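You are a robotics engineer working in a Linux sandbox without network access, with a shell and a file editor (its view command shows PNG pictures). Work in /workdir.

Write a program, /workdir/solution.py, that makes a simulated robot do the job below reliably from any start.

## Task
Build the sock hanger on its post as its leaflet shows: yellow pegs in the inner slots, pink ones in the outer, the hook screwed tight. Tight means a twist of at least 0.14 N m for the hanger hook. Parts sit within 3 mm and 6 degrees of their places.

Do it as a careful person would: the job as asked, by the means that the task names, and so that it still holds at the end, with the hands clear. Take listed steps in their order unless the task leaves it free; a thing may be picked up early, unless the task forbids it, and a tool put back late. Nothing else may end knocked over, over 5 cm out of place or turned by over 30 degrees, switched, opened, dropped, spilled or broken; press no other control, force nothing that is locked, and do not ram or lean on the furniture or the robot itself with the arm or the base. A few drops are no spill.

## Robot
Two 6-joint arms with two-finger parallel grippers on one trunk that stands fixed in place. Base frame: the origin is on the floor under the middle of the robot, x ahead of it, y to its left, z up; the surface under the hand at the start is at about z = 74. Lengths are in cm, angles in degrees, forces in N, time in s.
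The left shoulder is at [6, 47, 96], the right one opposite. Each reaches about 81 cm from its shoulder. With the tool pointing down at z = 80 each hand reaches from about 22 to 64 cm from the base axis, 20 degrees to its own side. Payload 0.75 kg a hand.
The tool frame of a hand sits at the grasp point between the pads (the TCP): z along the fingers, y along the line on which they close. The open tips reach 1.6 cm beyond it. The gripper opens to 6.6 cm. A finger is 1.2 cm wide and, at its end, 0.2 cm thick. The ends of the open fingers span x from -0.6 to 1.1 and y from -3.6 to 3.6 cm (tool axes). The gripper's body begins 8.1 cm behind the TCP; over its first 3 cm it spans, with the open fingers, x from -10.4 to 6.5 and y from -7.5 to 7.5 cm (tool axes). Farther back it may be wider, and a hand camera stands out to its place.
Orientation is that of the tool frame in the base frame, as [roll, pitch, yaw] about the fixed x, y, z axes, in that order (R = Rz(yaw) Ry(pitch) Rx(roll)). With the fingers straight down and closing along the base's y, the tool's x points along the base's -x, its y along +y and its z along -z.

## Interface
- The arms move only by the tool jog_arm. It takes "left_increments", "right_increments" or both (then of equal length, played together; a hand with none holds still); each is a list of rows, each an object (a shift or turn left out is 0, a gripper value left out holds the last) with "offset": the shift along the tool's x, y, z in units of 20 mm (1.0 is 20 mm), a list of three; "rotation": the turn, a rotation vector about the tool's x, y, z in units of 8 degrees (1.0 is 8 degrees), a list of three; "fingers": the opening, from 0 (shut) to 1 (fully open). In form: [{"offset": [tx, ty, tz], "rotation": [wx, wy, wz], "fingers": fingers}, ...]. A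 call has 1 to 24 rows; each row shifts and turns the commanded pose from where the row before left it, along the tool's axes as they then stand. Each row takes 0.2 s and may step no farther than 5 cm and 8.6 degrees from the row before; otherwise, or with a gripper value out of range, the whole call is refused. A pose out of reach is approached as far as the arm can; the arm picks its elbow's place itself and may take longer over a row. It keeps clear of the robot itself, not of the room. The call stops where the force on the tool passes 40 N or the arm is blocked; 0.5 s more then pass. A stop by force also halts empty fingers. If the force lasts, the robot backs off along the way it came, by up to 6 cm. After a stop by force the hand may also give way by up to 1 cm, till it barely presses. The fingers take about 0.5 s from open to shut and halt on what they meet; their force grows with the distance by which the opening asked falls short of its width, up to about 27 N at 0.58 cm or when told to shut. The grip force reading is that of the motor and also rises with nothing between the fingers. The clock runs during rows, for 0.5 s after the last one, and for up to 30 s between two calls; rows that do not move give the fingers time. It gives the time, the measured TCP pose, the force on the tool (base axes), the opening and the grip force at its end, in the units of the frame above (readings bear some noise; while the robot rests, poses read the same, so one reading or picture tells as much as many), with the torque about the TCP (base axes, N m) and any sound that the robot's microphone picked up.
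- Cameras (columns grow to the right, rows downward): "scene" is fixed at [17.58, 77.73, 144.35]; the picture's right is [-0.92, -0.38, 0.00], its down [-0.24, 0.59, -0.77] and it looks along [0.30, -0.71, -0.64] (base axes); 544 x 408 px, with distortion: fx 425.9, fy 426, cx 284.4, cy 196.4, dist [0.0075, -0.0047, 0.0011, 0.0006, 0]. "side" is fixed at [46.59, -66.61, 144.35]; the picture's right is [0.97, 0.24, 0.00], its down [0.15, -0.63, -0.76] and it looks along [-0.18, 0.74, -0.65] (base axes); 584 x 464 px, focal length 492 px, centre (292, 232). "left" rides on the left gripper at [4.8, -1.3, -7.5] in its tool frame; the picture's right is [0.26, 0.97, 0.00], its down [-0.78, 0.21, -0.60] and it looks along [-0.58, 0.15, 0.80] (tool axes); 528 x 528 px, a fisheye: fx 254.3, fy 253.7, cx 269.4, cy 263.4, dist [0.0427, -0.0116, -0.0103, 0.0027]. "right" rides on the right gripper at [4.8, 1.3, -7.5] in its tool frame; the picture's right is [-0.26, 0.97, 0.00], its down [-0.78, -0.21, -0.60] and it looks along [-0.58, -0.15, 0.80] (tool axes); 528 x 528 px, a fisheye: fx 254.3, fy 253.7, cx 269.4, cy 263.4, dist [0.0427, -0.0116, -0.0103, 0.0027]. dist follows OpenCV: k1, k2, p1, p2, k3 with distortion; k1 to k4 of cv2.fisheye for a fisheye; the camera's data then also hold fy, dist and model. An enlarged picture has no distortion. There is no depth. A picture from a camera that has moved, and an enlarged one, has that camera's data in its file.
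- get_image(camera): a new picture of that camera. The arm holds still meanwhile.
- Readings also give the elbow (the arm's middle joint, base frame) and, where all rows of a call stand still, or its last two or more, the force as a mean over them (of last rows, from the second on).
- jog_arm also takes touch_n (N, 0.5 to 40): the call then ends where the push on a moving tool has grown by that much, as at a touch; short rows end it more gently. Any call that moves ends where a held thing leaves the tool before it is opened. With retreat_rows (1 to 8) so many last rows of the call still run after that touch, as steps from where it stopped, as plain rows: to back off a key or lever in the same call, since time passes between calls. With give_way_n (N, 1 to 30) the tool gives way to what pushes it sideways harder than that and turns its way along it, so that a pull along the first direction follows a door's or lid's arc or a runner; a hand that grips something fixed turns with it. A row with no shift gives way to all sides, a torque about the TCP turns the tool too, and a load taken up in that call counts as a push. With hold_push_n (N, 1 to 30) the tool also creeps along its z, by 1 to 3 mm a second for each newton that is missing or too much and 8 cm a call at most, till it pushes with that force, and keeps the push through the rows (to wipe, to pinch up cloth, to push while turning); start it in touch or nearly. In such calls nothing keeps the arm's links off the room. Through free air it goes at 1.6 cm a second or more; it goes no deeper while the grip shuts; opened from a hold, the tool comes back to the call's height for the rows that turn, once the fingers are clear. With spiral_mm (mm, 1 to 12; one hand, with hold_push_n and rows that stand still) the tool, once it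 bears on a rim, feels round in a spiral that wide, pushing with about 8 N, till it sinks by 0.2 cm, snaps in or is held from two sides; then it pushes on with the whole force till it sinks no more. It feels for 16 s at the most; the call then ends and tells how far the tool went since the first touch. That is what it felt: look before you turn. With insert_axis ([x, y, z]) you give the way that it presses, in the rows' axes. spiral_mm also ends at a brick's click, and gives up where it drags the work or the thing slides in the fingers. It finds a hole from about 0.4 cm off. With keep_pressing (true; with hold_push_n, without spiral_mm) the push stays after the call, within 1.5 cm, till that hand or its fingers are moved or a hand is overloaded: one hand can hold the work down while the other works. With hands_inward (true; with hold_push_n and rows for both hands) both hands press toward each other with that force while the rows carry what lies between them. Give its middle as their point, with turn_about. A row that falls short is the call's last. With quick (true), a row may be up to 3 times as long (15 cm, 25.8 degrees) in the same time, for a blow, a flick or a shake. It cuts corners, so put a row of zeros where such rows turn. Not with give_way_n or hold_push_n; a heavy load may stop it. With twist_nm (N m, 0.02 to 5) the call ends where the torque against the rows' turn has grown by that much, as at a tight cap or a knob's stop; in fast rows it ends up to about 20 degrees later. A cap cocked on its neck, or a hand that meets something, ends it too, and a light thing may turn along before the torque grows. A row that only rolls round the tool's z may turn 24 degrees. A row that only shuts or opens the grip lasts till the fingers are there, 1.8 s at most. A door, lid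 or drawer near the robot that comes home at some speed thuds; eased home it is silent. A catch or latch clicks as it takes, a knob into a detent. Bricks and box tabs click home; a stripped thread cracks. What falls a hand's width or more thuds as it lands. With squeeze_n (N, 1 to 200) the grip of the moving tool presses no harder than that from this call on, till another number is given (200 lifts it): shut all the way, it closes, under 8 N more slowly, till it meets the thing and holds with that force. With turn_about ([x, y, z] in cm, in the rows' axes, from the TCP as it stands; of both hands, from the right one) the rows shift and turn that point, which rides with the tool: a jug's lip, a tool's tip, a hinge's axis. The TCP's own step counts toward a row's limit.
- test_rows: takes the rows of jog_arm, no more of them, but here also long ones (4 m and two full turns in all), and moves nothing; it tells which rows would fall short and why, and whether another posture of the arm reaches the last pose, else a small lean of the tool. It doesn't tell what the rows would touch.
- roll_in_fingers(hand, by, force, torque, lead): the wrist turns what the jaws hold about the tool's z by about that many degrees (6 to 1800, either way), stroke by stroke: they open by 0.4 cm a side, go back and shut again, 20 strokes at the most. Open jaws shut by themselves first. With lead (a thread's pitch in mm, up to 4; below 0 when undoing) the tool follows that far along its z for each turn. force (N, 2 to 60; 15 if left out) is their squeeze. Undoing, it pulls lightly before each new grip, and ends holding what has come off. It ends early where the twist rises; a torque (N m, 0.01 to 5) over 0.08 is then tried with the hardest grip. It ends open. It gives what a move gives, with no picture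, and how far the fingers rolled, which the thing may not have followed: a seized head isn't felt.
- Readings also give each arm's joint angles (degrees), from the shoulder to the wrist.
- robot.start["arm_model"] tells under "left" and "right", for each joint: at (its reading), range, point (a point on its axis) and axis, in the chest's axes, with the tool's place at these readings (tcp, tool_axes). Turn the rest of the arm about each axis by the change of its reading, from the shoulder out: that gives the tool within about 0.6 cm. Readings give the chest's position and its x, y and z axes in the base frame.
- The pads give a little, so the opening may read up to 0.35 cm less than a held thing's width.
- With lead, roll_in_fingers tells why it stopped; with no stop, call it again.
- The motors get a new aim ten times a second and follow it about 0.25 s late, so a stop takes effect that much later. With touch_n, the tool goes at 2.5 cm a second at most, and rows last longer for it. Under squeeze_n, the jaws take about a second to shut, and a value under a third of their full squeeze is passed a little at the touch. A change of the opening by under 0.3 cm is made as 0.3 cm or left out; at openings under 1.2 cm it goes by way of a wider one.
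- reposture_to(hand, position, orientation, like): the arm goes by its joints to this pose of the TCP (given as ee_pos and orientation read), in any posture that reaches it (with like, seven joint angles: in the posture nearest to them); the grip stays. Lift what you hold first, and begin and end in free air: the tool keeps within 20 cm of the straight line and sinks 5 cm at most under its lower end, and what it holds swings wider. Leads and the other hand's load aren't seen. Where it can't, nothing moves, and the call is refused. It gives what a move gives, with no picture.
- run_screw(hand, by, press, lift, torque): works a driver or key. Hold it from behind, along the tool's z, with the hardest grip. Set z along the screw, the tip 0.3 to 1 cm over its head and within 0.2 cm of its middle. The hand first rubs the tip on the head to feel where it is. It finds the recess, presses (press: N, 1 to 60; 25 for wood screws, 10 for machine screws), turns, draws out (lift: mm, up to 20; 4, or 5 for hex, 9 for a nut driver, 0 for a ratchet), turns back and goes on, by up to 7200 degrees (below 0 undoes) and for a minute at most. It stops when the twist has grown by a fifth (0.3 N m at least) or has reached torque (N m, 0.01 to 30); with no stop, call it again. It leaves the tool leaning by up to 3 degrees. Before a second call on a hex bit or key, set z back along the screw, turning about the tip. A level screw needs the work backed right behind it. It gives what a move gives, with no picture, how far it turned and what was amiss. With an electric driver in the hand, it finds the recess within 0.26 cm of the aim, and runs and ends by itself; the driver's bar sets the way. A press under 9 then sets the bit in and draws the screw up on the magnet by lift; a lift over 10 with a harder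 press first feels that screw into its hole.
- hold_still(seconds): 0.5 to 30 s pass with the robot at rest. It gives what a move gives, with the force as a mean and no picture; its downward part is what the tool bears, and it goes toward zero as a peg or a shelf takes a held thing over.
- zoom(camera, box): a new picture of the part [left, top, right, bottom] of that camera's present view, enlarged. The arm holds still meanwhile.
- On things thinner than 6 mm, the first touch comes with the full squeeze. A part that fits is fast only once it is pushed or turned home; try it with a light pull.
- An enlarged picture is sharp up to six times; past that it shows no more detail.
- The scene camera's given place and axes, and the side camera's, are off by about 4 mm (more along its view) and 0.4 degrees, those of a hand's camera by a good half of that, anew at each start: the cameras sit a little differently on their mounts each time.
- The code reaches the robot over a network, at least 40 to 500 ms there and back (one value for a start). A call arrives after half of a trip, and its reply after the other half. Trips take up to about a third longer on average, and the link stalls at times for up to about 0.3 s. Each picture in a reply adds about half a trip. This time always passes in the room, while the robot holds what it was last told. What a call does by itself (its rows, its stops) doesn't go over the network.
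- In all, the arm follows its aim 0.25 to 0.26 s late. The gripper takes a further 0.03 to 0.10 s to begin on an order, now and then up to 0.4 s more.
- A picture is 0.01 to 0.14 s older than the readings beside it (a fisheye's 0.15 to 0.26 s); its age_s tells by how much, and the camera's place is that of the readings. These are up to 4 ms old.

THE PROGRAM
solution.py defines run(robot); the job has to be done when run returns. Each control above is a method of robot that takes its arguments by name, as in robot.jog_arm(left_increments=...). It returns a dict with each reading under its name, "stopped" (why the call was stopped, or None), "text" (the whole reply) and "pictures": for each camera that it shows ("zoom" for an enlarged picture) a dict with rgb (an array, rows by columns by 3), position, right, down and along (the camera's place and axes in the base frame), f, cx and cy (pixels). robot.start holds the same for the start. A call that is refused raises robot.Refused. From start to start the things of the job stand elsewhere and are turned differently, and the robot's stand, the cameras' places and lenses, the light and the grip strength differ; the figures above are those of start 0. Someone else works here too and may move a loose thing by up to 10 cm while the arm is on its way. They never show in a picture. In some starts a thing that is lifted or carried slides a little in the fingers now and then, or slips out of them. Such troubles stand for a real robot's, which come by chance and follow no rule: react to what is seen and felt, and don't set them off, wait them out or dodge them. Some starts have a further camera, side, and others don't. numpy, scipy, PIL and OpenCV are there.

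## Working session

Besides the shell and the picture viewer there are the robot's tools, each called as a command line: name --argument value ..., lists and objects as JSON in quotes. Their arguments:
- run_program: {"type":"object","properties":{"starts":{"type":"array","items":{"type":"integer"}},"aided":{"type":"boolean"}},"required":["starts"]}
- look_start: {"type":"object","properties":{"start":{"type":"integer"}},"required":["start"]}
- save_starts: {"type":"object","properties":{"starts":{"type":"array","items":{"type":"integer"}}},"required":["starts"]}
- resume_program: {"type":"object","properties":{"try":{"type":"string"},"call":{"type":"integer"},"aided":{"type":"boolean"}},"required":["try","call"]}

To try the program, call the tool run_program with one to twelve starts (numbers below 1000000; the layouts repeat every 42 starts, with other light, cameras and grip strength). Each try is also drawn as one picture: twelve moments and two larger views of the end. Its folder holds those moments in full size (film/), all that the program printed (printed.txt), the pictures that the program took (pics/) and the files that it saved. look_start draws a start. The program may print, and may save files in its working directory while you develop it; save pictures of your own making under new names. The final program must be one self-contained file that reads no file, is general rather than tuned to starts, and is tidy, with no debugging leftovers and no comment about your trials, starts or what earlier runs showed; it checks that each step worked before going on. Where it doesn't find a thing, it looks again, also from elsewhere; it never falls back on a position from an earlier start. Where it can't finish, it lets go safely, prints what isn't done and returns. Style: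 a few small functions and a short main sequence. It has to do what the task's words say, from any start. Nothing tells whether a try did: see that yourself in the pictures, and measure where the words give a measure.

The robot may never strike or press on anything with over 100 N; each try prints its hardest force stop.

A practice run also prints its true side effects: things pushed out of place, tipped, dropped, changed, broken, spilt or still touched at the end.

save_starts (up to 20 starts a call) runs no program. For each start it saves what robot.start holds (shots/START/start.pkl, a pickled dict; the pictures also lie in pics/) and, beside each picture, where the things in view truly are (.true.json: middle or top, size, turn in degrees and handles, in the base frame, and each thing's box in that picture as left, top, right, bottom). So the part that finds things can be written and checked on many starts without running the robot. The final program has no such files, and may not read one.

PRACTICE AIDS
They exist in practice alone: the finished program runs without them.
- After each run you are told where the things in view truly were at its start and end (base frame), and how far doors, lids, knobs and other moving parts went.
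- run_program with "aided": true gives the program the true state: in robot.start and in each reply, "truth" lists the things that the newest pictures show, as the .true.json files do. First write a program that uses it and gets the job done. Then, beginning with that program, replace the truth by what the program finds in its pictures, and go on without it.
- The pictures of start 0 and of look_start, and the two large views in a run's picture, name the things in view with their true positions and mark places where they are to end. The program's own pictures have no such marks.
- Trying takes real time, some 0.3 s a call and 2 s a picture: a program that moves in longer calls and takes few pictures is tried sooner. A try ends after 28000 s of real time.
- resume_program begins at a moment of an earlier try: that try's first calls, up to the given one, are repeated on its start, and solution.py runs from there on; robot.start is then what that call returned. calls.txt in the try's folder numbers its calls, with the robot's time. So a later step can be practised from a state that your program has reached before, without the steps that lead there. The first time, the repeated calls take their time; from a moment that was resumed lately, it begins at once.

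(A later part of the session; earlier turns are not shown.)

```bash
cd /workdir && cat src/10_geometry.py src/20_parts.py src/30_vision.py
```

```text
import functools
import itertools

import cv2
import numpy as np
from scipy.optimize import least_squares
from scipy.spatial import ConvexHull
from scipy.spatial.transform import Rotation

# ---------------------------------------------------------------- geometry (cm, degrees, 4 x 4 poses)

X, Y, Z = np.eye(3)
inv = np.linalg.inv
norm = np.linalg.norm


def unit(v):
    return v / np.maximum(norm(v, axis=-1, keepdims=True), 1e-9)


def soft(value, low, high):
    return np.clip((value - low) / (high - low), 0, 1)


def shift(v):
    pose = np.tile(np.eye(4), np.shape(v)[:-1] + (1, 1))
    pose[..., :3, 3] = v
    return pose


def turn(rotvec):
    pose = shift(0 * rotvec)
    matrices = Rotation.from_rotvec(np.reshape(rotvec, (-1, 3)), degrees=True).as_matrix()
    pose[..., :3, :3] = matrices.reshape(pose.shape[:-2] + (3, 3))
    return pose


def frame(origin, y, z):
    """The pose at origin with this z axis and, as nearly as can be, this y axis."""
    z = unit(np.asarray(z, float))
    x = unit(np.cross(y, z))
    pose = shift(origin)
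    pose[:3, :3] = np.column_stack([x, np.cross(z, x), z])
    return pose


def apply(pose, points):
    return points @ pose[:3, :3].T + pose[:3, 3]


def rotvec(pose):
    return Rotation.from_matrix(pose[:3, :3]).as_rotvec(degrees=True)


def angle(a, b):
    return np.degrees(np.arccos(np.clip(unit(a) @ unit(b), -1, 1)))


def gap(a, b):
    """Distance and angle between two poses."""
    return norm(a[:3, 3] - b[:3, 3]), norm(rotvec(inv(a) @ b))


def blend(a, b, share):
    pose = a @ turn(share * rotvec(inv(a) @ b))
    pose[:3, 3] = a[:3, 3] + share * (b[:3, 3] - a[:3, 3])
    return pose


def box(xs, ys, zs):
    return np.array(list(itertools.product(xs, ys, zs)), float)


def ring(radius, z, count=36):
    a = np.arange(count) * 2 * np.pi / count
    return np.column_stack([radius * np.cos(a), radius * np.sin(a), np.full(count, z)])


def cylinder(radius, low, high, count=24):
    return np.vstack([ring(radius, low, count), ring(radius, high, count)])


def rect(xs, ys, z):
    return box(xs, ys, [z])[[0, 1, 3, 2]]


def loop(points, radius=0.0):
    return [(a, b, radius) for a, b in zip(points, np.roll(points, -1, 0))]


def prism(low, high, radius=0.0):
    return loop(low, radius) + loop(high, radius) + [(a, b, radius) for a, b in zip(low, high)]


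class Solids:
    """Convex bodies, each given by its corners. rim holds points along their edges, about grain apart."""

    def __init__(self, bodies, grain=0.5):
        self.corners = [np.asarray(b, float) for b in bodies]
        hulls = [ConvexHull(b) for b in self.corners]
        planes = [np.unique(hull.equations.round(5), axis=0) for hull in hulls]
        self.first = np.cumsum([0] + [len(p) for p in planes[:-1]])
        self.planes = np.vstack(planes).astype(np.float32)
        self.extent = np.vstack(self.corners)
        self.low, self.high = self.extent.min(0), self.extent.max(0)
        self.middle = (self.low + self.high) / 2
        self.size = norm(self.extent - self.middle, axis=1).max()
        lines = [np.linspace(a, b, 2 + int(norm(b - a) / grain))
                 for hull in hulls for face in hull.simplices for a, b, _ in loop(hull.points[face])]
        points = np.vstack([self.extent] + lines)
        self.rim = points[np.unique((points / grain).round(), axis=0, return_index=True)[1]]

    def heights(self, points):
        return points.astype(np.float32) @ self.planes[:, :3].T + self.planes[:, 3]

    def distance(self, points):
        """How far each point lies outside (negative: inside)."""
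        return np.maximum.reduceat(self.heights(points), self.first, axis=-1).min(-1)

    def nearest(self, points, most):
        """The least distance of these points, or most if that is less."""
        points = points[((points > self.low - most) & (points < self.high + most)).all(1)]
        return min(most, self.distance(points).min()) if len(points) else most

    def cut(self, points, eye, grow=0.0):
        """Whether a body lies on the line from each point to the eye."""
        near, far = self.heights(points) - grow, self.heights(eye) - grow
        with np.errstate(divide='ignore', invalid='ignore'):
            t = near / (near - far)
        enter = np.where(near > 0, np.where(far > 0, 2, t), 0)
        leave = np.where((near <= 0) & (far > 0), t, 1)
        return (np.maximum.reduceat(enter, self.first, axis=1)
                < np.minimum.reduceat(leave, self.first, axis=1)).any(1)


class Shape(Solids):
    """A part: its bodies, its colour, and points on its edges (round ones have a radius)."""

    def __init__(self, colour, bodies, edges, spacing=0.14):
        super().__init__(bodies)
        self.colour = colour
        samples = []
        for a, b, radius in edges:
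            count = max(1, round(norm(b - a) / spacing))
            for share in (np.arange(count) + 0.5) / count:
                for r in {radius, -radius}:
                    samples.append([*(a + share * (b - a)), *unit(b - a), r])
        samples = np.array(samples)
        self.points, self.tangents, self.radii = samples[:, :3], samples[:, 3:6], samples[:, 6:]

    def outline(self, eye):
        """The edge points that an eye (in the part's frame) sees, with their tangents."""
        points = self.points + self.radii * unit(np.cross(self.tangents, eye - self.points))
        seen = ~self.cut(points, eye, -0.012)
        return points[seen], self.tangents[seen]


def clearance(bodies, obstacles, most):
    """The least distance between two lists of (solids, pose), or most if that is less."""
    for other, place in obstacles:
        back = inv(place)
        for solids, pose in bodies:
            pose = back @ pose
            middle = apply(pose, solids.middle)
            if norm(middle - np.clip(middle, other.low, other.high)) < solids.size + most:
                most = solids.nearest(apply(inv(pose), other.rim), other.nearest(apply(pose, solids.rim), most))
                if most <= 0:
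                    return most
    return most
# ---------------------------------------------------------------- the parts, the board and the gripper

SLOTS = {'yellow': 7.8, 'pink': 13.2}  # the slots' distances from the hub's axis
ARM_TOP = 1.0
TIP = np.array([0.33, 0, 1.6])  # between the fingers' ends, in the tool frame
WIDE_OPEN = 6.6


def hub_shape():
    """Origin: the middle of the top face. The sockets lie on the x and y axes."""
    edges = loop(ring(3.6, 0, 72)) + loop(ring(3.6, -2.2, 72)) + [(-2.2 * Z, 0 * Z, 3.6), (Z, 2.7 * Z, 0.4)]
    for k in range(4):
        edges += loop(apply(turn(90 * k * Z), rect((1.27, 2.93), (-0.53, 0.53), 0)))
    return Shape('teal', [cylinder(3.6, -2.2, 0), cylinder(0.4, 0, 2.9, 12)], edges)


def arm_shape():
    """In the hub's frame, as it sits in the socket on the x axis."""
    (a0, a1), (b0, b1) = [(r - 0.83, r + 0.83) for r in SLOTS.values()]
    length, width, slot, height = (1.3, 15.0), (-1.1, 1.1), (-0.57, 0.57), (0, ARM_TOP)
    tenon = ((1.3, 2.9), (-0.5, 0.5), (-2.0, 0))
    bodies = [box(length, ys, height) for ys in ((-1.1, -0.57), (0.57, 1.1))] + [box(*tenon[:2], (-2.0, ARM_TOP))]
    bodies += [box(xs, width, height) for xs in ((1.3, a0), (a1, b0), (b1, 15.0))]
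    edges = []
    for xs, ys, zs in ((length, width, height), tenon, ((a0, a1), slot, height), ((b0, b1), slot, height)):
        edges += prism(rect(xs, ys, zs[0]), rect(xs, ys, zs[1]))
    return Shape('white', bodies, edges)


def peg_shape(colour):
    """Origin: under the middle of the head."""
    core, bevel = ((-0.95, 0.95), (-0.53, 0.53), (0.15, 1.05)), 0.15
    outward = unit(np.array([v for v in itertools.product((-1.0, 0, 1), repeat=3) if any(v)]))
    head = (box(*core)[:, None] + bevel * outward).reshape(-1, 3)
    neck, knee, tip = [rect((-x, x), (-0.5, 0.5), z) for x, z in ((0.75, 0), (0.75, -4.8), (0.33, -5.8))]
    edges = prism(*[rect(*core[:2], z) for z in core[2]], bevel) + loop(neck) + loop(tip)
    edges += [(a, b, 0) for a, b in zip([*neck, *knee], [*knee, *tip])]
    return Shape(colour, [head, np.vstack([neck, knee, tip])], edges, 0.1)


def hook_shape():
    """Origin: under the middle of the disc. The wire lies in the x-z plane."""
    sweep = np.radians(np.linspace(235, -20, 9))
    wire = np.vstack([3.25 * Z, 4.8 * Z, 7.62 * Z + 2.2 * np.column_stack([np.cos(sweep), 0 * sweep, np.sin(sweep)])])
    foot, shoulder, neck = [ring(radius, z, 12) for radius, z in ((1.4, 0.6), (1.4, 2.55), (0.5, 3.25))]
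    bodies = [cylinder(2.8, 0, 0.6), np.vstack([foot, shoulder, neck])]
    edges = loop(ring(2.8, 0, 48)) + loop(ring(2.8, 0.6, 48)) + loop(foot) + loop(neck)
    edges += [(0 * Z, 0.6 * Z, 2.8), (0.6 * Z, 2.55 * Z, 1.38)] + [(a, b, 0) for a, b in zip(shoulder, neck)]
    for a, b in zip(wire, wire[1:]):
        bodies.append(apply(frame(a, Y, b - a), cylinder(0.38, 0, norm(b - a), 8)))
        edges.append((a, b, 0.38))
    return Shape('teal', bodies, edges)


HUB, ARM, HOOK = hub_shape(), arm_shape(), hook_shape()
PEGS = {colour: peg_shape(colour) for colour in SLOTS}

# The board's frame: its origin is the hub's, x points away from the robot and y along the board.
BOARD_TOP, TABLE_TOP, RACK_TOP = -9.1, -10.0, -2.7
BOARD_X, BOARD_Y, RACK_X = (-16.3, 17.3), (-41, 41), (-0.5, 7.5)
GROUND = Solids([box((-60, 60), (-80, 80), (TABLE_TOP - 9, TABLE_TOP)),
                 box(BOARD_X, BOARD_Y, (TABLE_TOP - 9, BOARD_TOP))], 200)
POST = Solids([apply(turn(45 * Z), box((-2.3, 2.3), (-2.3, 2.3), (BOARD_TOP, -2.2)))], 0.8)
RACKS = Solids([box((x - 1.25, x + 1.25), (-39, -18), (RACK_TOP - 1, RACK_TOP)) for x in RACK_X]
               + [box((x - 1.25, x + 1.25), ys, (BOARD_TOP, RACK_TOP)) for x in RACK_X
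                  for ys in ((-39.3, -38.3), (-18.7, -17.7))], 0.8)
RESTS = Solids([box((x - 1.6, x + 1.6), (y - 0.4, y + 0.4), (BOARD_TOP, BOARD_TOP + 2.4))
                for x in (-11, -4, 3, 10) for y in (26, 33)], 0.8)
LEAFLET = Solids([np.vstack([box((17.8, 42), (-27, 28), [TABLE_TOP]), box((37, 42), (-27, 28), [17])])], 3)
STAND = Solids([box((-40, 18), (-65, 65), (0, 84))], 200)  # what the robot stands on, in the base frame


def blade(opening, side):
    """A finger's end and its section 4.7 cm farther back."""
    sections = (((-0.17, 0.84), (0, 0.146), 1.6), ((-2.02, 1.71), (0.55, 2.45), -3.1))
    return [(rect(*section) + opening / 2 * Y) * [1, side, 1] for section in sections]


@functools.cache
def fingers(opening):
    bodies, edges = [], []
    for side in (-1, 1):
        tip, middle = blade(opening, side)
        ys = side * (opening / 2 + np.array([0.7, 2.85]))
        knuckle = np.vstack([middle, box((-2.8, 2.9), ys, (-4.1, -5.3)), box((-2.1, 2.1), ys, [-7.7])])
        bodies += [np.vstack([tip, middle]), knuckle]
        edges += loop(tip) + [(a, a + 0.7 * (b - a), 0) for a, b in zip(tip, middle)]
    return Shape('grey', bodies, edges, 0.1)


RAIL = Solids([box((-2.2, 2.2), (-7.6, 7.6), (-10.3, -7.7))], 1.0)
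HOUSING = Solids([box((2, 6.7), (-2.4, 2.4), (-10.3, -7.0)), box((-4.2, 2.5), (-2.5, 2.5), (-14, -8.3)),
                  box((-10.5, -4), (-2.8, 2.8), (-14.6, -10)), cylinder(4.2, -24, -14, 8)], 1.0)
LIMBS = Solids([box((-3, 9), (-5, 5), (0, 33))], 3), Solids([cylinder(3.8, -3, 30, 8)], 3)


def gripper(pose, opening):
    return [(fingers(round(opening, 1)), pose), (RAIL, pose), (HOUSING, pose)]
# ---------------------------------------------------------------- pictures and fitting parts to them


class View:
    """One picture with its camera. pose is the camera's place in the base frame, as read."""

    def __init__(self, picture):
        self.pose = shift(picture['position'])
        self.pose[:3, :3] = Rotation.from_matrix(
            np.column_stack([picture[k] for k in ('right', 'down', 'along')])).as_matrix()
        self.focal = np.array([picture['f'], picture.get('fy', picture['f'])])
        self.centre = np.array([picture['cx'], picture['cy']]) - 0.5
        self.fisheye = picture['dist'] if picture.get('model') == 'fisheye' else None
        self.rgb = picture['rgb']
        self.image = cv2.GaussianBlur(self.rgb.astype(np.float32), (0, 0), 0.8) + 12
        self.masks = {}
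        self.screens = []

    def bend(self, theta):
        return theta * np.polyval([*self.fisheye[::-1], 1], theta ** 2)

    def project(self, points):
        """Pixels of points given in the camera's frame."""
        flat = points[..., :2]
        if self.fisheye is None:
            return flat / np.maximum(points[..., 2:], 0.1) * self.focal + self.centre
        theta = np.arctan2(norm(flat, axis=-1, keepdims=True), points[..., 2:])
        return unit(flat) * self.bend(np.minimum(theta, 1.4)) * self.focal + self.centre

    def rays(self, pixels):
        flat = (pixels - self.centre) / self.focal
        if self.fisheye is None:
            return unit(np.concatenate([flat, np.ones_like(flat[..., :1])], -1))
        table = np.linspace(0, 1.4, 200)
        theta = np.interp(norm(flat, axis=-1, keepdims=True), self.bend(table), table)
        return np.concatenate([unit(flat) * np.sin(theta), np.cos(theta)], -1)

    def inside(self, pixels, margin=2):
        return ((pixels > margin) & (pixels < np.array(self.rgb.shape[1::-1]) - 1 - margin)).all(-1)

    def sees(self, points):
        return (self.inside(self.project(points)) & (points[:, 2] > 0)).any()

    def hidden(self):
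        """The pixels that the screens cover."""
        covered = np.zeros(self.rgb.shape[:2], np.uint8)
        for solids, place, _ in self.screens:
            covered |= silhouette(self, solids, place)
        return covered

    def mask(self, colour):
        """How well each pixel matches a part's colour, from 0 to 1."""
        if colour not in self.masks:
            r, g, b = np.moveaxis(np.log(self.image), 2, 0)
            self.masks[colour] = {
                'teal': lambda: soft(np.minimum(g, b + 0.05) - r, 0.2, 0.42),
                'yellow': lambda: soft(g - b, 0.62, 0.95) * soft(r - g, 0.65, 0.45),
                'pink': lambda: soft(r - g, 0.22, 0.36) * soft(b - g, -0.12, 0.02),
                'white': lambda: soft(r - b, 0.42, 0.24) * soft(g - r, 0.12, 0.04) * soft(r - g, 0.3, 0.2)
                * soft(g, 4.1, 4.5),
                'grey': lambda: soft(r - b, 0.42, 0.24) * soft(g - r, 0.12, 0.04),
            }[colour]().astype(np.float32)
        return self.masks[colour]


def sample(image, pixels):
    return cv2.remap(image, pixels.astype(np.float32), None, cv2.INTER_LINEAR, borderMode=cv2.BORDER_REPLICATE)


def nudge(pose, pivot, step):
    """Shift a pose by step[:3] and turn it by step[3:] about a point, all in its own frame."""
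    return pose @ shift(pivot + step[:3]) @ turn(step[3:]) @ shift(-pivot)


class EdgeScan:
    """Edge strength across a part's outline, for a part at a pose in the camera's frame."""

    def __init__(self, view, shape, pose, span, most=420):
        eye = inv(pose)[:3, 3]
        points, tangents = shape.outline(eye)
        total = len(points)
        keep = view.inside(view.project(apply(pose, points))) & (norm(np.cross(tangents, unit(eye - points)), axis=1) > 0.2)
        for solids, place, grow in view.screens:
            keep &= ~solids.cut(apply(inv(place) @ pose, points), inv(place)[:3, 3], grow)
        self.share = keep.sum() / max(total, 1)
        keep = np.flatnonzero(keep)[::max(1, int(np.ceil(keep.sum() / most)))]
        self.view, self.points, tangents = view, points[keep], tangents[keep]
        if len(keep) < 12:
            self.share = 0
            return
        self.pixels = view.project(apply(pose, self.points))
        along = unit(view.project(apply(pose, self.points + 0.01 * tangents)) - self.pixels)
        self.across = along[:, ::-1] * [-1, 1]
        self.steps = np.arange(-span - 1, span + 2)
        line = self.pixels[:, None] + self.steps[:, None] * self.across[:, None]
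        tone = sum(sample(view.image, line + k * along[:, None]) for k in (-1.5, 0, 1.5)) / 3
        slope = norm(np.gradient(tone, axis=1), axis=2)
        strength = slope ** 2 / (slope ** 2 + (0.03 * tone.mean(2)) ** 2)
        strength *= (slope / (cv2.dilate(slope, np.ones((1, 5))) + 1e-6)) ** 4
        self.solid = []
        for side in (-1, 1):
            beyond = apply(inv(pose), 200 * view.rays(self.pixels + 2 * side * self.across))
            solid = shape.cut(beyond, eye)
            match = sample(view.mask(shape.colour), line + 2.5 * side * self.across[:, None])
            strength *= np.where(solid[:, None], 0.35 + 0.65 * match, 1 - 0.6 * match)
            self.solid.append(solid)
        self.strength = strength * view.inside(line, 1)

    def offsets(self, pose):
        return ((self.view.project(apply(pose, self.points)) - self.pixels) * self.across).sum(1)

    def pull(self, pose, width):
        """For each point: how far off the likeliest edge lies, and how sure that is."""
        apart = self.steps - self.offsets(pose)[:, None]
        weight = self.strength * np.exp(-0.5 * (apart / width) ** 2)
        total = weight.sum(1)
        return (weight * apart).sum(1) / (total + 1e-9), total / (total + 0.25)


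class Fit:
    """A part's pose in the camera's frame, the share of its outline in view and how much of that matches."""

    def __init__(self, pose, share=0.0, match=0.0, info=None):
        self.pose, self.share, self.match, self.info = pose, share, match, info


def fit(view, shape, pose, slack=(0.5, 4.0), span=12, prior=None):
    """Draw a part's outline onto the edges in a picture. slack: how far (cm, degrees) the guess may be off."""
    guess = pose if prior is None else prior
    stiffness = np.diag(1 / np.concatenate([np.broadcast_to(s, 3) for s in slack]) ** 2.0)
    probes = [nudge(np.eye(4), shape.middle, 0.01 * e) for e in np.eye(6)]
    widths = [w for w in (24, 16, 11, 8, 5.5, 4, 2.8, 2, 1.4, 1.2) if w <= span / 2]
    for k, width in enumerate(widths):
        if k % 2 == 0:
            scan = EdgeScan(view, shape, pose, int(2.5 * width + 2))
            if not scan.share:
                return Fit(pose)
            slopes = np.column_stack([scan.offsets(pose @ probe) / 0.01 for probe in probes])
        for _ in range(4):
            miss, sure = scan.pull(pose, width)
            weighted = slopes.T * sure / (width + 1) ** 2 / 2
            away = inv(pose) @ guess
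            back = np.concatenate([apply(away, shape.middle) - shape.middle, rotvec(away)])
            info = weighted @ slopes
            pose = nudge(pose, shape.middle, 1.3 * np.linalg.solve(info + stiffness, weighted @ miss + stiffness @ back))
    miss, sure = scan.pull(pose, 1.0)
    return Fit(pose, scan.share, float(np.mean(sure * (abs(miss) < 0.7))), info)


def match_outlines(view, shape, poses, reach):
    """Slide the silhouette of each pose (all about one point) by up to reach over the part's colour.

    Gives (score, pose) pairs, the best first."""
    middle = apply(poses[0], shape.middle)
    facing = frame(0 * Z, Y, middle)
    cell = shape.size / 32
    focal, half, slide = norm(middle) / cell, 42, int(reach / cell) + 1
    axis = np.arange(-half - slide, half + slide + 1) / focal
    rays = apply(facing, np.dstack([*np.meshgrid(axis, axis), np.ones((len(axis),) * 2)]))
    pixels = view.project(rays)
    known = view.inside(pixels, 0) & (rays[..., 2] > 0.1)
    known &= sample(view.hidden(), pixels) == 0
    patch = np.where(known, 2 * sample(view.mask(shape.colour), pixels) - 1, -0.1).astype(np.float32)
    away = norm(np.dstack(np.mgrid[-slide:slide + 1, -slide:slide + 1]), axis=2) / slide
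    found = []
    for pose in poses:
        stencil = np.zeros((2 * half + 1,) * 2, np.uint8)
        local = inv(facing) @ pose
        for body in shape.corners:
            p = apply(local, body)
            corners = ((p[:, :2] / np.maximum(p[:, 2:], 0.1) * focal + half) * 8).astype(np.int32)
            cv2.fillConvexPoly(stencil, cv2.convexHull(corners), 1, shift=3)
        halo = cv2.dilate(stencil, np.ones((5, 5), np.uint8)) - stencil
        scores = cv2.matchTemplate(patch, (stencil - 0.5 * halo).astype(np.float32), cv2.TM_CCORR)
        scores -= 0.5 * halo.sum() + 0.05 * stencil.sum() * away ** 2
        row, col = np.unravel_index(scores.argmax(), scores.shape)
        moved = unit(apply(facing, np.array([col - slide, row - slide, focal]))) * norm(middle)
        found.append((scores[row, col] * cell ** 2, shift(moved - middle) @ pose))
    return sorted(found, key=lambda f: -f[0])


def silhouette(view, solids, pose):
    """The pixels that bodies at this pose in the camera's frame cover."""
    covered = np.zeros(view.rgb.shape[:2], np.uint8)
    for body in solids.corners:
        points = apply(pose, body)
        points = (points[:, None] + np.linspace(0, 1, 9)[:, None, None, None] * (points - points[:, None])).reshape(-1, 3)
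        points = points[points[:, 2] > 0.5]
        if len(points):
            cv2.fillConvexPoly(covered, cv2.convexHull(np.clip(view.project(points), -3e4, 3e4).astype(np.int32)), 1)
    return covered
```

```bash
cd /workdir && cat src/40_kinematics.py src/50_hand.py src/60_scene.py
```

```text
# ---------------------------------------------------------------- the arms' kinematics

UPPER_ARM, FOREARM, HAND = np.array([6.0, 0, 30]), 30.0, 20.0
AXES = np.array([Z, Y, Y, Z, Y, Z])
LOW = np.array([-175.0, -104, 2, -175, -105, -175])
HIGH = np.array([175.0, 70, 178, 175, 126, 175])


def links(shoulder, joints):
    """The frames of the six joints and of the TCP, for one set of joint angles or for many."""
    joints = np.asarray(joints, float)
    pose = np.broadcast_to(shift(shoulder), joints.shape[:-1] + (4, 4))
    frames = []
    for k, link in enumerate((0 * Z, 0 * Z, UPPER_ARM, 0 * Z, FOREARM * Z, 0 * Z)):
        pose = pose @ shift(link) @ turn(joints[..., k, None] * AXES[k])
        frames.append(pose)
    return frames + [pose @ shift(HAND * Z)]


def solve(shoulder, poses):
    """Joint angles (elbow up, wrist bent down) for one TCP pose or for many; a stretched arm where it's too far."""
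    wrist = poses[..., :3, 3] - HAND * poses[..., :3, 2] - shoulder
    upper, kink = norm(UPPER_ARM), np.arctan2(UPPER_ARM[0], UPPER_ARM[2])
    bend = np.arccos(np.clip(((wrist ** 2).sum(-1) - upper ** 2 - FOREARM ** 2) / (2 * upper * FOREARM), -1, 1))
    waist = np.arctan2(wrist[..., 1], wrist[..., 0])
    lean = (np.arctan2(norm(wrist[..., :2], axis=-1), wrist[..., 2])
            - np.arctan2(FOREARM * np.sin(bend), upper + FOREARM * np.cos(bend)))
    forearm = turn(np.degrees(waist)[..., None] * Z) @ turn(np.degrees(lean + bend)[..., None] * Y)
    r = np.swapaxes(forearm[..., :3, :3], -1, -2) @ poses[..., :3, :3]
    return np.degrees(np.stack([waist, lean - kink, bend + kink, np.arctan2(r[..., 1, 2], r[..., 0, 2]),
                                np.arccos(np.clip(r[..., 2, 2], -1, 1)), np.arctan2(r[..., 2, 1], -r[..., 2, 0])], -1))


def strain(joints):
    """0 for an easy posture; it grows toward limits, a stretched elbow or a straight wrist, and is endless there."""
    spare = np.minimum(joints - np.maximum(LOW + 5, [-90, -90, 30, -180, 13, -180]), HIGH - 5 - joints)
    return np.where(spare.min(-1) > 0, (soft(spare, np.array([10, 8, 22, 25, 15, 25]), 0) ** 2).sum(-1), np.inf)
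# ---------------------------------------------------------------- a hand with its camera

SAG = np.array([0, -0.3, -0.15, 0, -0.05, 0])  # how far a joint's aim lies from where it rests, on average
FRICTION = np.array([0.12, 0.75, 0.4, 0.2, 0.25, 0.2])  # and how much farther ahead while it moves


class Trouble(Exception):
    """A step didn't work out."""


class Part:
    def __init__(self, shape, pose):
        self.shape, self.pose = shape, pose


def read_pose(reply, name):
    pose = shift(reply[name + '_ee_pos'])
    pose[:3, :3] = Rotation.from_euler('xyz', reply[name + '_orientation'], degrees=True).as_matrix()
    return pose


def row_between(a, b):
    step = inv(a) @ b
    return {'offset': (step[:3, 3] / 2).tolist(), 'rotation': (rotvec(step) / 8).tolist()}


class Hand:
    """joints and pose are the readings put right by offsets; target is where the joints were last sent.

    held is the part in the fingers and grip its pose in the tool frame."""

    def __init__(self, robot, name):
        self.robot, self.name = robot, name
        self.shoulder = np.add(robot.start['chest position'], robot.start['arm_model'][name]['point'][1])
        self.home = np.array([-20.0 * np.sign(self.shoulder[1]), -18, 100, 0, 95, 0])
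        self.lens = View(robot.start['pictures'][name])
        self.mount = self.given_mount = inv(read_pose(robot.start, name)) @ self.lens.pose
        self.offsets, self.bias = np.zeros(6), np.zeros(6)
        self.held = self.grip = None
        self.update(robot.start)
        self.restart()

    def update(self, reply):
        self.reply, self.opening = reply, reply[self.name + '_grip_width']
        self.reading = solve(self.shoulder, read_pose(reply, self.name))
        self.joints = self.reading + self.offsets
        self.pose = self.pose_at(self.joints)
        if self.held:
            self.held.pose = self.pose @ self.grip

    def restart(self):
        """Go on from where the arm stands, as the robot does after a stop."""
        self.aim, self.target, self.way = self.reading, self.joints, np.zeros(6)

    def pose_at(self, joints):
        return links(self.shoulder, joints)[-1]

    def joints_for(self, poses):
        return solve(self.shoulder, poses)

    def jog(self, rows, **options):
        """Play rows; gives why the robot stopped, if it did."""
        for first in range(0, len(rows), 24):
            self.update(self.robot.jog_arm(**{self.name + '_increments': rows[first:first + 24]}, **options))
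            if self.reply['stopped']:
                self.restart()
                return self.reply['stopped']

    def follow(self, path, pace=3.5, still=2, **options):
        """Go through these joint angles, pace cm a row at most, aiming ahead of sag and friction."""
        poses = [self.pose_at(self.aim)]
        for joints in path:
            self.way = np.clip(self.way + (joints - self.target) / 0.2, -1, 1)
            aim = joints - self.offsets + SAG + FRICTION * self.way + self.bias
            for count in itertools.count(1):
                steps = self.pose_at(np.linspace(self.aim, aim, count + 1))
                if all(far <= pace and turned < 8.3 for far, turned in map(gap, steps, steps[1:])):
                    break
            poses += list(steps[1:])
            self.aim, self.target = aim, joints
        stopped = self.jog(list(map(row_between, poses, poses[1:])) + [{}] * still, **options)
        if stopped and not options:
            raise Trouble(f'the {self.name} hand was stopped: {stopped}')
        return stopped

    def line_to(self, pose, step=1.0, **options):
        start = self.pose_at(self.target)
        far, turned = gap(start, pose)
        count = 1 + int(max(far / step, turned / 7))
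        path = self.joints_for(np.array([blend(start, pose, (k + 1) / count) for k in range(count)]))
        if not ((path > LOW) & (path < HIGH)).all() or abs(np.diff([self.target, *path], axis=0)).max() > 40:
            raise Trouble(f"the {self.name} hand can't go straight there")
        return self.follow(path, **options)

    def settle(self, within, tries=3):
        """In free air: correct the aim till the tool is this near to its target."""
        for _ in range(tries):
            if gap(self.pose, self.pose_at(self.target))[0] < within:
                break
            self.bias = np.clip(self.bias + 0.8 * (self.target - self.joints), -2, 2)
            self.follow([self.target])

    def set_fingers(self, opening, **options):
        self.jog([{'fingers': min(opening / WIDE_OPEN, 1.0)}], **options)

    def bodies(self, joints=None, opening=None):
        """The gripper and the arm's links, as (solids, pose)."""
        frames = links(self.shoulder, self.joints if joints is None else joints)
        return gripper(frames[-1], self.opening if opening is None else opening) + list(zip(LIMBS, frames[1:4:2]))

    def look(self, points=None):
        """A picture, enlarged around these points of the base frame if any are given."""
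        if points is None:
            view = View(self.robot.get_image(camera=self.name)['pictures'][self.name])
        else:
            size = np.array(self.lens.rgb.shape[1::-1])
            pixels = np.clip(self.lens.project(apply(inv(self.pose @ self.mount), points)), 0, size)
            half = np.clip(np.ptp(pixels, axis=0).max() / 2, size[0] / 12, size[0] / 3)
            middle = np.clip((pixels.min(0) + pixels.max(0)) / 2, half, size - half)
            corners = [int(v) for v in (*(middle - half), *(middle + half))]
            view = View(self.robot.zoom(camera=self.name, box=corners)['pictures']['zoom'])
        view.reading = self.joints_for(view.pose @ inv(self.given_mount))
        view.pose = self.pose_at(view.reading + self.offsets) @ self.mount
        return view
# ---------------------------------------------------------------- what stands where, and ways around it


class Scene:
    def __init__(self, robot):
        self.hands = [Hand(robot, name) for name in ('left', 'right')]
        self.hub = Part(HUB, shift([45, 0, 84.0]) @ turn(-45 * Z))  # only to steer by till the hub is found
        self.parts = []
        self.random = np.random.default_rng(0)

    @property
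    def board(self):
        return self.hub.pose @ turn(45 * Z)

    def other(self, hand):
        return self.hands[hand is self.hands[0]]

    def things(self, but=()):
        """All that isn't the robot's or in its hands, as (solids, pose)."""
        but = [*but, *(hand.held for hand in self.hands)]
        return ([(solids, self.board) for solids in (GROUND, POST, RACKS, RESTS, LEAFLET)] + [(STAND, np.eye(4))]
                + [(part.shape, part.pose) for part in [self.hub] + self.parts if part not in but])

    def obstacles(self, hand):
        other = self.other(hand)
        return self.things() + other.bodies() + ([(other.held.shape, other.held.pose)] if other.held else [])

    def room(self, hand, joints, most, obstacles=None):
        """The clearance of a hand, with what it holds, in this posture."""
        load = [(hand.held.shape, hand.pose_at(joints) @ hand.grip)] if hand.held else []
        return clearance(load + hand.bodies(joints), obstacles or self.obstacles(hand), most)

    def is_free(self, hand, path, margin):
        """Whether a path keeps the margin; toward ends that lie nearer to something, less will do."""
        obstacles = self.obstacles(hand)
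        steps = np.vstack([np.linspace(a, b, 2 + int((abs(b - a) @ [1, 1, 0.8, 0.4, 0.4, 0.2]) / 1.5))
                           for a, b in zip(path, path[1:])])
        ends = [self.room(hand, joints, margin, obstacles) for joints in (path[0], path[-1])]
        run = 0.25 * np.arange(len(steps))
        needs = np.minimum(margin, np.minimum(ends[0] + run, ends[1] + run[::-1]) - 0.4)
        return all(self.room(hand, steps[k], margin, obstacles) >= needs[k]
                   for k in self.random.permutation(len(steps)) if needs[k] > 0)

    def route(self, hand, goal):
        start, up = hand.target, np.array([0, -1.0, 0, 0, 0, 0])
        detours = [[]] + [[start + a * up, goal + a * up] for a in (5, 10, 16, 24)] + [[hand.home]]
        for _ in range(25):
            via = (start + goal) / 2 + 15 * up + self.random.normal(0, [10, 10, 12, 25, 20, 30])
            detours.append([start + 6 * up, np.clip(via, [-90, -60, 35, -165, 20, -165], HIGH - 10), goal + 6 * up])
        for margin in (2.0, 1.0):
            for detour in detours:
                if self.is_free(hand, [start, *detour, goal], margin):
                    return [*detour, goal]

    def travel(self, hand, goal):
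        path = self.route(hand, goal)
        if path is None:
            self.park(self.other(hand))
            path = self.route(hand, goal)
        if path is None:
            raise Trouble(f'the {hand.name} hand finds no free way')
        hand.bias *= 0.5
        hand.follow(path, pace=2.5 if hand.held else 4.0)

    def park(self, hand):
        path = abs(hand.target - hand.home).max() > 3 and self.route(hand, hand.home)
        if path:
            hand.follow(path, still=0)
```

```bash
cd /workdir && cat src/70_finding.py src/80_planning.py dev/show.py dev/viz.py dev/env.py; ls src; cat build.py
```

```text
# ---------------------------------------------------------------- finding and measuring things

SIGHT = unit(np.array([-0.3, 0, 1]))  # where a hand camera sees past its fingers, in tool axes
GOOD = 0.5  # the least match of a fit that is believed


def ball(point, radius):
    return point + radius * np.vstack([np.eye(3), -np.eye(3)])


def viewpoints(scene, hand, point, distance):
    """Free postures in which a hand's camera sees a point from above, the best first."""
    outward = point - hand.shoulder
    heading = np.degrees(np.arctan2(outward[1], outward[0]))
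    yaw, tilt, roll = box(range(-60, 61, 20), range(-10, 61, 10), range(-90, 91, 30)).T[..., None]
    poses = shift(point) @ turn((heading + yaw) * Z) @ turn((180 - tilt) * Y) @ turn(roll * Z)
    poses = poses @ shift(-hand.mount[:3, 3] - distance * SIGHT)
    joints = hand.joints_for(poses)
    costs = strain(joints) + 6 * (1 + (poses[:, :3, :3] @ SIGHT)[:, 2]) + (abs(yaw + roll) + abs(yaw))[:, 0] / 200
    things = scene.things()
    return (joints[k] for k in np.argsort(costs) if costs[k] < 4 and scene.room(hand, joints[k], 3, things) >= 3)


def screen(scene, hand, view, but):
    """Tell a view what may hide the part that is looked for."""
    other = scene.other(hand)
    bodies = [(fingers(round(hand.opening, 1)), view.pose @ inv(hand.mount)), (RAIL, view.pose @ inv(hand.mount))]
    bodies += gripper(other.pose, other.opening)[:2]
    bodies += [(part.shape, part.pose) for part in [scene.hub] + scene.parts if part is not but]
    bodies += [(POST, scene.board), (RACKS, scene.board)]
    view.screens = [(solids, inv(view.pose) @ pose, 0.06 if solids is bodies[0][0] else 0.0) for solids, pose in bodies
                    if view.sees(apply(inv(view.pose) @ pose, solids.rim))]


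def blobs(view, colour, height, area):
    """Where a colour shows on the level at this height, within area (x range, y range); the largest patches first."""
    x, y = np.meshgrid(*[np.arange(*span, 0.25) for span in area])
    points = apply(inv(view.pose), np.dstack([x, y, np.full_like(x, height)]))
    pixels = view.project(points)
    shown = sample(view.mask(colour) * (1 - view.hidden()), pixels) * view.inside(pixels) * (points[..., 2] > 1)
    _, _, stats, middles = cv2.connectedComponentsWithStats((cv2.blur(shown, (3, 3)) > 0.5).astype(np.uint8))
    found = sorted(zip(stats[1:, 4] / 16, middles[1:]), key=lambda f: -f[0])
    return [(size, np.array([x[0, 0] + middle[0] / 4, y[0, 0] + middle[1] / 4, height])) for size, middle in found]


def search(view, shape, guesses, reach):
    """The best fit, in the camera's frame, from lists of like guesses in the base frame."""
    starts = [found for poses in guesses for found in match_outlines(view, shape, inv(view.pose) @ poses, reach)[:2]]
    starts.sort(key=lambda found: -found[0])
    return max((fit(view, shape, pose, (1.5, 10), 32) for _, pose in starts[:14]), key=lambda found: found.match)


def see_hub(hand, view, guess, reach):
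    view.screens = [(fingers(round(hand.opening, 1)), inv(hand.mount), 0.3)]
    return search(view, HUB, [np.array([guess @ turn(yaw * Z)]) for yaw in (0, -18, 18, -36, 36)], reach)


def find_hub(scene):
    for hand, y in itertools.product(scene.hands, (0, 15, -15)):
        scene.travel(hand, next(viewpoints(scene, hand, np.array([45, y, 84.0]), 30)))
        for size, middle in blobs(hand.look(), 'teal', 83.5, ((25, 68), (-35, 35)))[:3]:
            view = hand.look(ball(middle, 7))
            found = see_hub(hand, view, shift(middle) @ turn(-45 * Z), 3)
            pose = view.pose @ found.pose
            if found.match > GOOD and angle(pose[:3, 2], Z) < 12 and abs(pose[2, 3] - 84) < 4:
                scene.hub.pose = level(pose)
                return
        scene.park(hand)
    raise Trouble('the hub is not to be seen')


def level(pose):
    """The hub's pose set upright, with the socket on its x axis pointing ahead and to the right."""
    return shift(pose[:3, 3]) @ turn((np.degrees(np.arctan2(pose[1, 0], pose[0, 0])) % 90 - 90) * Z)


def hub_sightings(scene, hand):
    """Look at the hub from unlike postures, and at the fingers: they show where the camera sits on the hand."""
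    postures = np.array(list(itertools.islice(viewpoints(scene, hand, scene.hub.pose[:3, 3], 21), 120)))
    chosen = [postures[0]]
    while len(chosen) < 6:
        apart = norm((postures[:, None] - chosen) * [1, 1, 1, 1, 1, 0.4], axis=2).min(1)
        chosen.append(postures[apart.argmax()])
    sightings, mounts, open_fingers = [], [], fingers(round(hand.opening, 1))
    for joints in chosen[:1] + sorted(chosen[1:], key=lambda joints: joints[5]):
        scene.travel(hand, joints)
        tips = apply(hand.pose, box([-1.2, 1.8], [-4.6, 4.6], [1.6]))
        view = hand.look(np.vstack([tips, ball(scene.hub.pose[:3, 3], 6.5)]))
        found = fit(view, open_fingers, inv(hand.given_mount), (0.4, 0.1), 48)
        if found.match > GOOD:
            mounts.append(inv(found.pose)[:3, 3])
        found = see_hub(hand, view, scene.hub.pose, 4)
        if found.match > GOOD and found.share > 0.6 and gap(view.pose @ found.pose, scene.hub.pose)[1] < 20:
            sightings.append((view.reading, found.pose))
    if len(sightings) < 3 or not mounts:
        raise Trouble(f"the {hand.name} camera doesn't make out the hub or its fingers")
    hand.mount = shift(np.median(mounts, axis=0) - hand.given_mount[:3, 3]) @ hand.given_mount
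    scene.park(hand)
    return sightings


def calibrate(scene):
    """Find the joint offsets with which both hands see the hub in one place."""
    sightings = [hub_sightings(scene, hand) for hand in scene.hands]

    def hub_at(values):
        return shift(values[12:15]) @ scene.hub.pose @ turn(values[15] * Z)

    def misses(values):
        found = [values[:12] / np.tile([0.8, 0.8, 1.0, 3, 3, 3], 2)]
        for hand, seen, offsets in zip(scene.hands, sightings, values[:12].reshape(2, 6)):
            for reading, pose in seen:
                miss = inv(hub_at(values)) @ hand.pose_at(reading + offsets) @ hand.mount @ pose
                found += [miss[:3, 3] / 0.15, rotvec(miss) / 0.6]
        return np.concatenate(found)

    values = least_squares(misses, np.zeros(16), loss='soft_l1').x
    scene.hub.pose = hub_at(values)
    for hand, offsets in zip(scene.hands, values[:12].reshape(2, 6)):
        hand.target, hand.offsets = hand.target + offsets - hand.offsets, offsets
        hand.update(hand.reply)


def locate(scene, hand, view, part, reach):
    """Where a view shows a part that is expected within reach of its known pose; None if it doesn't."""
    screen(scene, hand, view, part)
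    found = fit(view, part.shape, inv(view.pose) @ part.pose, span=24)
    if found.match < 0.62:
        turns = [np.zeros(3)] + list(scene.random.normal(0, 5, (24, 3)))
        guesses = np.array([nudge(part.pose, part.shape.middle, np.r_[0, 0, 0, t]) for t in turns])
        found = max(found, search(view, part.shape, np.split(guesses, 5), reach), key=lambda found: found.match)
    return view.pose @ found.pose if found.match > GOOD and found.share > 0.2 else None


def around(part, reach):
    return np.vstack([ball(corner, reach) for corner in apply(part.pose, box(*zip(part.shape.low, part.shape.high)))])
# ---------------------------------------------------------------- choosing grasps

SPARE = 1.6  # how much wider than a part the fingers come to it
BACK = 5.0  # and from how far


class Grasp:
    """The tool's pose in a part's frame, the part's width there, and how ill it suits fitting the part."""

    def __init__(self, pose, width, awkward):
        self.pose, self.width, self.awkward = pose, width, awkward


def pinches(middle, closing, up, half, width, awkward, leans=range(-75, 76, 15)):
    """Grasps on two faces about a middle, coming down against up, with the tips staying above their far edge."""
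    grasps = []
    for lean, side in itertools.product(leans, (1, -1)):
        sin, cos = np.sin(np.radians(lean)), np.cos(np.radians(lean))
        along = sin * np.cross(up, closing) - cos * up
        depth = np.clip((half - 0.2 - 0.5 * abs(sin)) / max(cos, 0.01), -0.1, 0.9)
        pose = frame(middle + depth * along, side * closing, along) @ shift(-TIP)
        grasps.append(Grasp(pose, width, awkward + (lean / 60) ** 2))
    return grasps


def arm_grasps():
    across = [(x, Y, up, 0.5, 2.2, awkward) for x, awkward in ((2.6, 0), (3.4, 1), (5.4, np.inf), (10.5, np.inf),
                                                               (13.2, np.inf)) for up in (Z, -Z)]
    flat = [(x, Z, up, 1.1, 1.0, awkward) for x, awkward in ((5.2, 4), (10.5, np.inf)) for up in (Y, -Y)]
    return [grasp for x, *rest in across + flat for grasp in pinches(x * X + 0.5 * Z, *rest)]


def peg_grasps():
    faces = ((0.6 * Z, Y, Z, 0.6, 1.4, 0), (0.6 * Z, X, Z, 0.6, 2.2, 0), (-2.2 * Z, Y, Z, 1.0, 1.0, 2),
             (-2.2 * Z, X, Z, 1.0, 1.5, 2))
    return [grasp for face in faces for grasp in pinches(*face)]


def hook_grasps():
    flats = [apply(turn(yaw * Z), X) for yaw in range(15, 180, 30)]
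    grasps = [grasp for flat in flats for grasp in pinches(1.7 * Z, flat, Z, 1.0, 2.7, 0.5)]
    return grasps + pinches(9.7 * Z, Y, Z, 1.2, 0.76, 0)


GRASPS = {ARM: arm_grasps(), HOOK: hook_grasps(), **dict.fromkeys(PEGS.values(), peg_grasps())}
DEPTH = {ARM: 2.0, HOOK: 1.9, **dict.fromkeys(PEGS.values(), 5.8)}  # how far a part goes in


def tool_cost(scene, hand, part, tool, opening, rise):
    """How hard it is to have the tool at a part, to leave it backward and to lift it; endless where it can't be."""
    poses = np.array([tool @ shift(-0.3 * Z), tool @ shift(-1.5 * Z), tool @ shift(-BACK * Z), shift(rise * Z) @ tool])
    joints = hand.joints_for(poses)
    cost = strain(joints).max() + (np.inf if np.ptp(joints, axis=0).max() > 60 else 0)
    things = scene.things([part])
    for posture, least in zip(joints, (0.2, 0.35, 0.5, 0.5)):
        if cost < np.inf:
            room = clearance(hand.bodies(posture, opening), things, 2 * least + 0.2)
            cost += np.inf if room < least else soft(room, 2 * least + 0.2, least)
    return cost


def pick_cost(scene, hand, part, grasp):
    return tool_cost(scene, hand, part, part.pose @ grasp.pose, grasp.width + SPARE, DEPTH[part.shape] + 1.5)


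def best_goal(scene, hand, part, grasp, goals):
    """The cost of the easiest of these goal poses for a part in this grasp, and its number."""
    costs = strain(hand.joints_for(goals @ grasp.pose)) + grasp.awkward
    return min([(grasp.awkward + tool_cost(scene, hand, part, goals[k] @ grasp.pose, grasp.width + 1, DEPTH[part.shape] + 2), k)
                for k in np.argsort(costs)[:4] if costs[k] < np.inf], default=(np.inf, None))
exec(open('dev/env.py').read())
def load(d):
    v=View({**d['pic'],'rgb':cv2.imdecode(d['jpg'],1)}); v.pose=d['pose']; return v
if __name__=='__main__':
    D=pickle.load(open(sys.argv[1]+'/views.pkl','rb')); ids=eval(sys.argv[2]) if len(sys.argv)>2 else range(len(D))
    ims=[]
    for i in ids:
        v=load(D[i]); im=draw(v,[(eval(s),p) for s,p,*_ in D[i]['fits']]); label(im,'%d %s t%.0f '%(i,D[i]['hand'],D[i]['t'])+' '.join('%.2f/%.2f'%f[2:4] for f in D[i]['fits'])); ims.append(im)
    cols=int(sys.argv[3]) if len(sys.argv)>3 else 6
    sheet(ims,cols,size=min(528,1920//cols))
def draw(view,items,scale=1.0):
    im=cv2.resize(np.ascontiguousarray(view.rgb[:,:,::-1]),None,fx=scale,fy=scale,interpolation=cv2.INTER_CUBIC)
    for shape,pose,*col in items:
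        sc=EdgeScan(view,shape,pose,4,most=3000)
        if not sc.share: continue
        miss,sure=sc.pull(pose,1.0)
        for p,m,s in zip(sc.pixels,miss,sure):
            c=col[0] if col else ((0,255,0) if s>0.4 and abs(m)<0.7 else (0,0,255))
            cv2.circle(im,tuple(((p+0.5)*scale*16-8).astype(int)),10,c,-1,cv2.LINE_AA,4)
    return im
def sheet(ims,cols,name='a.png',size=None):
    if size: ims=[cv2.resize(i,(size,size),interpolation=cv2.INTER_AREA) for i in ims]
    ims=list(ims)
    while len(ims)%cols: ims.append(ims[0]*0)
    cv2.imwrite(name,np.vstack([np.hstack(ims[i:i+cols]) for i in range(0,len(ims),cols)]))
def label(im,t,y=14):
    cv2.putText(im,t,(3,y),0,0.5,(0,0,0),3);cv2.putText(im,t,(3,y),0,0.5,(0,255,255),1); return im
np.set_printoptions(precision=2,suppress=True,linewidth=200)
import glob,pickle,time,json,sys
for f in sorted(glob.glob('src/*.py'))+['dev/viz.py']: exec(compile(open(f).read(),f,'exec'))
def P(r,h):
    T=shift(r[h+'_ee_pos']); T[:3,:3]=Rotation.from_euler('xyz',r[h+'_orientation'],degrees=True).as_matrix(); return T
10_geometry.py
20_parts.py
30_vision.py
40_kinematics.py
50_hand.py
60_scene.py
70_finding.py
80_planning.py
import glob,sys
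src='\n\n'.join(open(f).read() for f in sorted(glob.glob('src/*.py')))
extra=''.join('\n\n'+open('dev/'+f+'.py').read() for f in sys.argv[1:])
open('solution.py','w').write(src+extra); compile(src+extra,'solution.py','exec')
```

```bash
cd /workdir && python dev/show.py runs/013_start0 "[17,18,19,20,24,25,26,27]" 4 && grep -n "103.7\|161.5" runs/013_start0/log.txt | cut -c1-900
```

```text
71: 103.7 l 2 {'hold_push_n': 10, 'spiral_mm': 3, 'insert_axis': [0.01484266540162235, -0.006148622204603231, 0.9998709365356909]} q [-54.  39.  65.  -1.  73.  82.] p [37.74  3.52 88.25] err [ 0.16 -0.32 -0.52] lag [ 0.24  0.11 -2.44  0.18  4.04 -0.29] F [3.7, -6.2, 10.4] [0.15, -0.11, -0.03] w 2.09 
72: 103.7    TEXT ['left_mean force: [-0.39, -0.26, 8.62]', 'right_mean force: [0.7, 0.42, 0.15]', "left joints allow a turn about the tool's z of: [90.0, -250.0]", 'the left tool went since the first touch: [-0.05, 0.03, -0.13]']
73: 103.7   after push [0.14 0.44 1.96] [ 2.51 -0.43 -0.47]
125: 161.5 l 2 {'hold_push_n': 10, 'spiral_mm': 3, 'insert_axis': [-0.2657385793629533, 0.006290803586734091, 0.9640246019829536]} q [-54.  41.  63.  16.  78.  78.] p [41.14  7.43 88.28] err [-0.17  0.01 -0.36] lag [ 0.25  0.51 -3.43 -0.52  1.92  0.42] F [-2.0, 2.5, 6.7] [0.03, 0.02, 0.01] w 2.09 
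126: 161.5    TEXT ['left_mean force: [0.49, 0.09, 8.84]', 'right_mean force: [0.12, 0.08, -0.01]', "left joints allow a turn about the tool's z of: [100.0, -250.0]", 'the left tool went since the first touch: [-0.41, 0.27, -0.06]']
127: 161.5   after push [-0.1   0.15  2.13] [-0.77 -0.26 -0.85]
```

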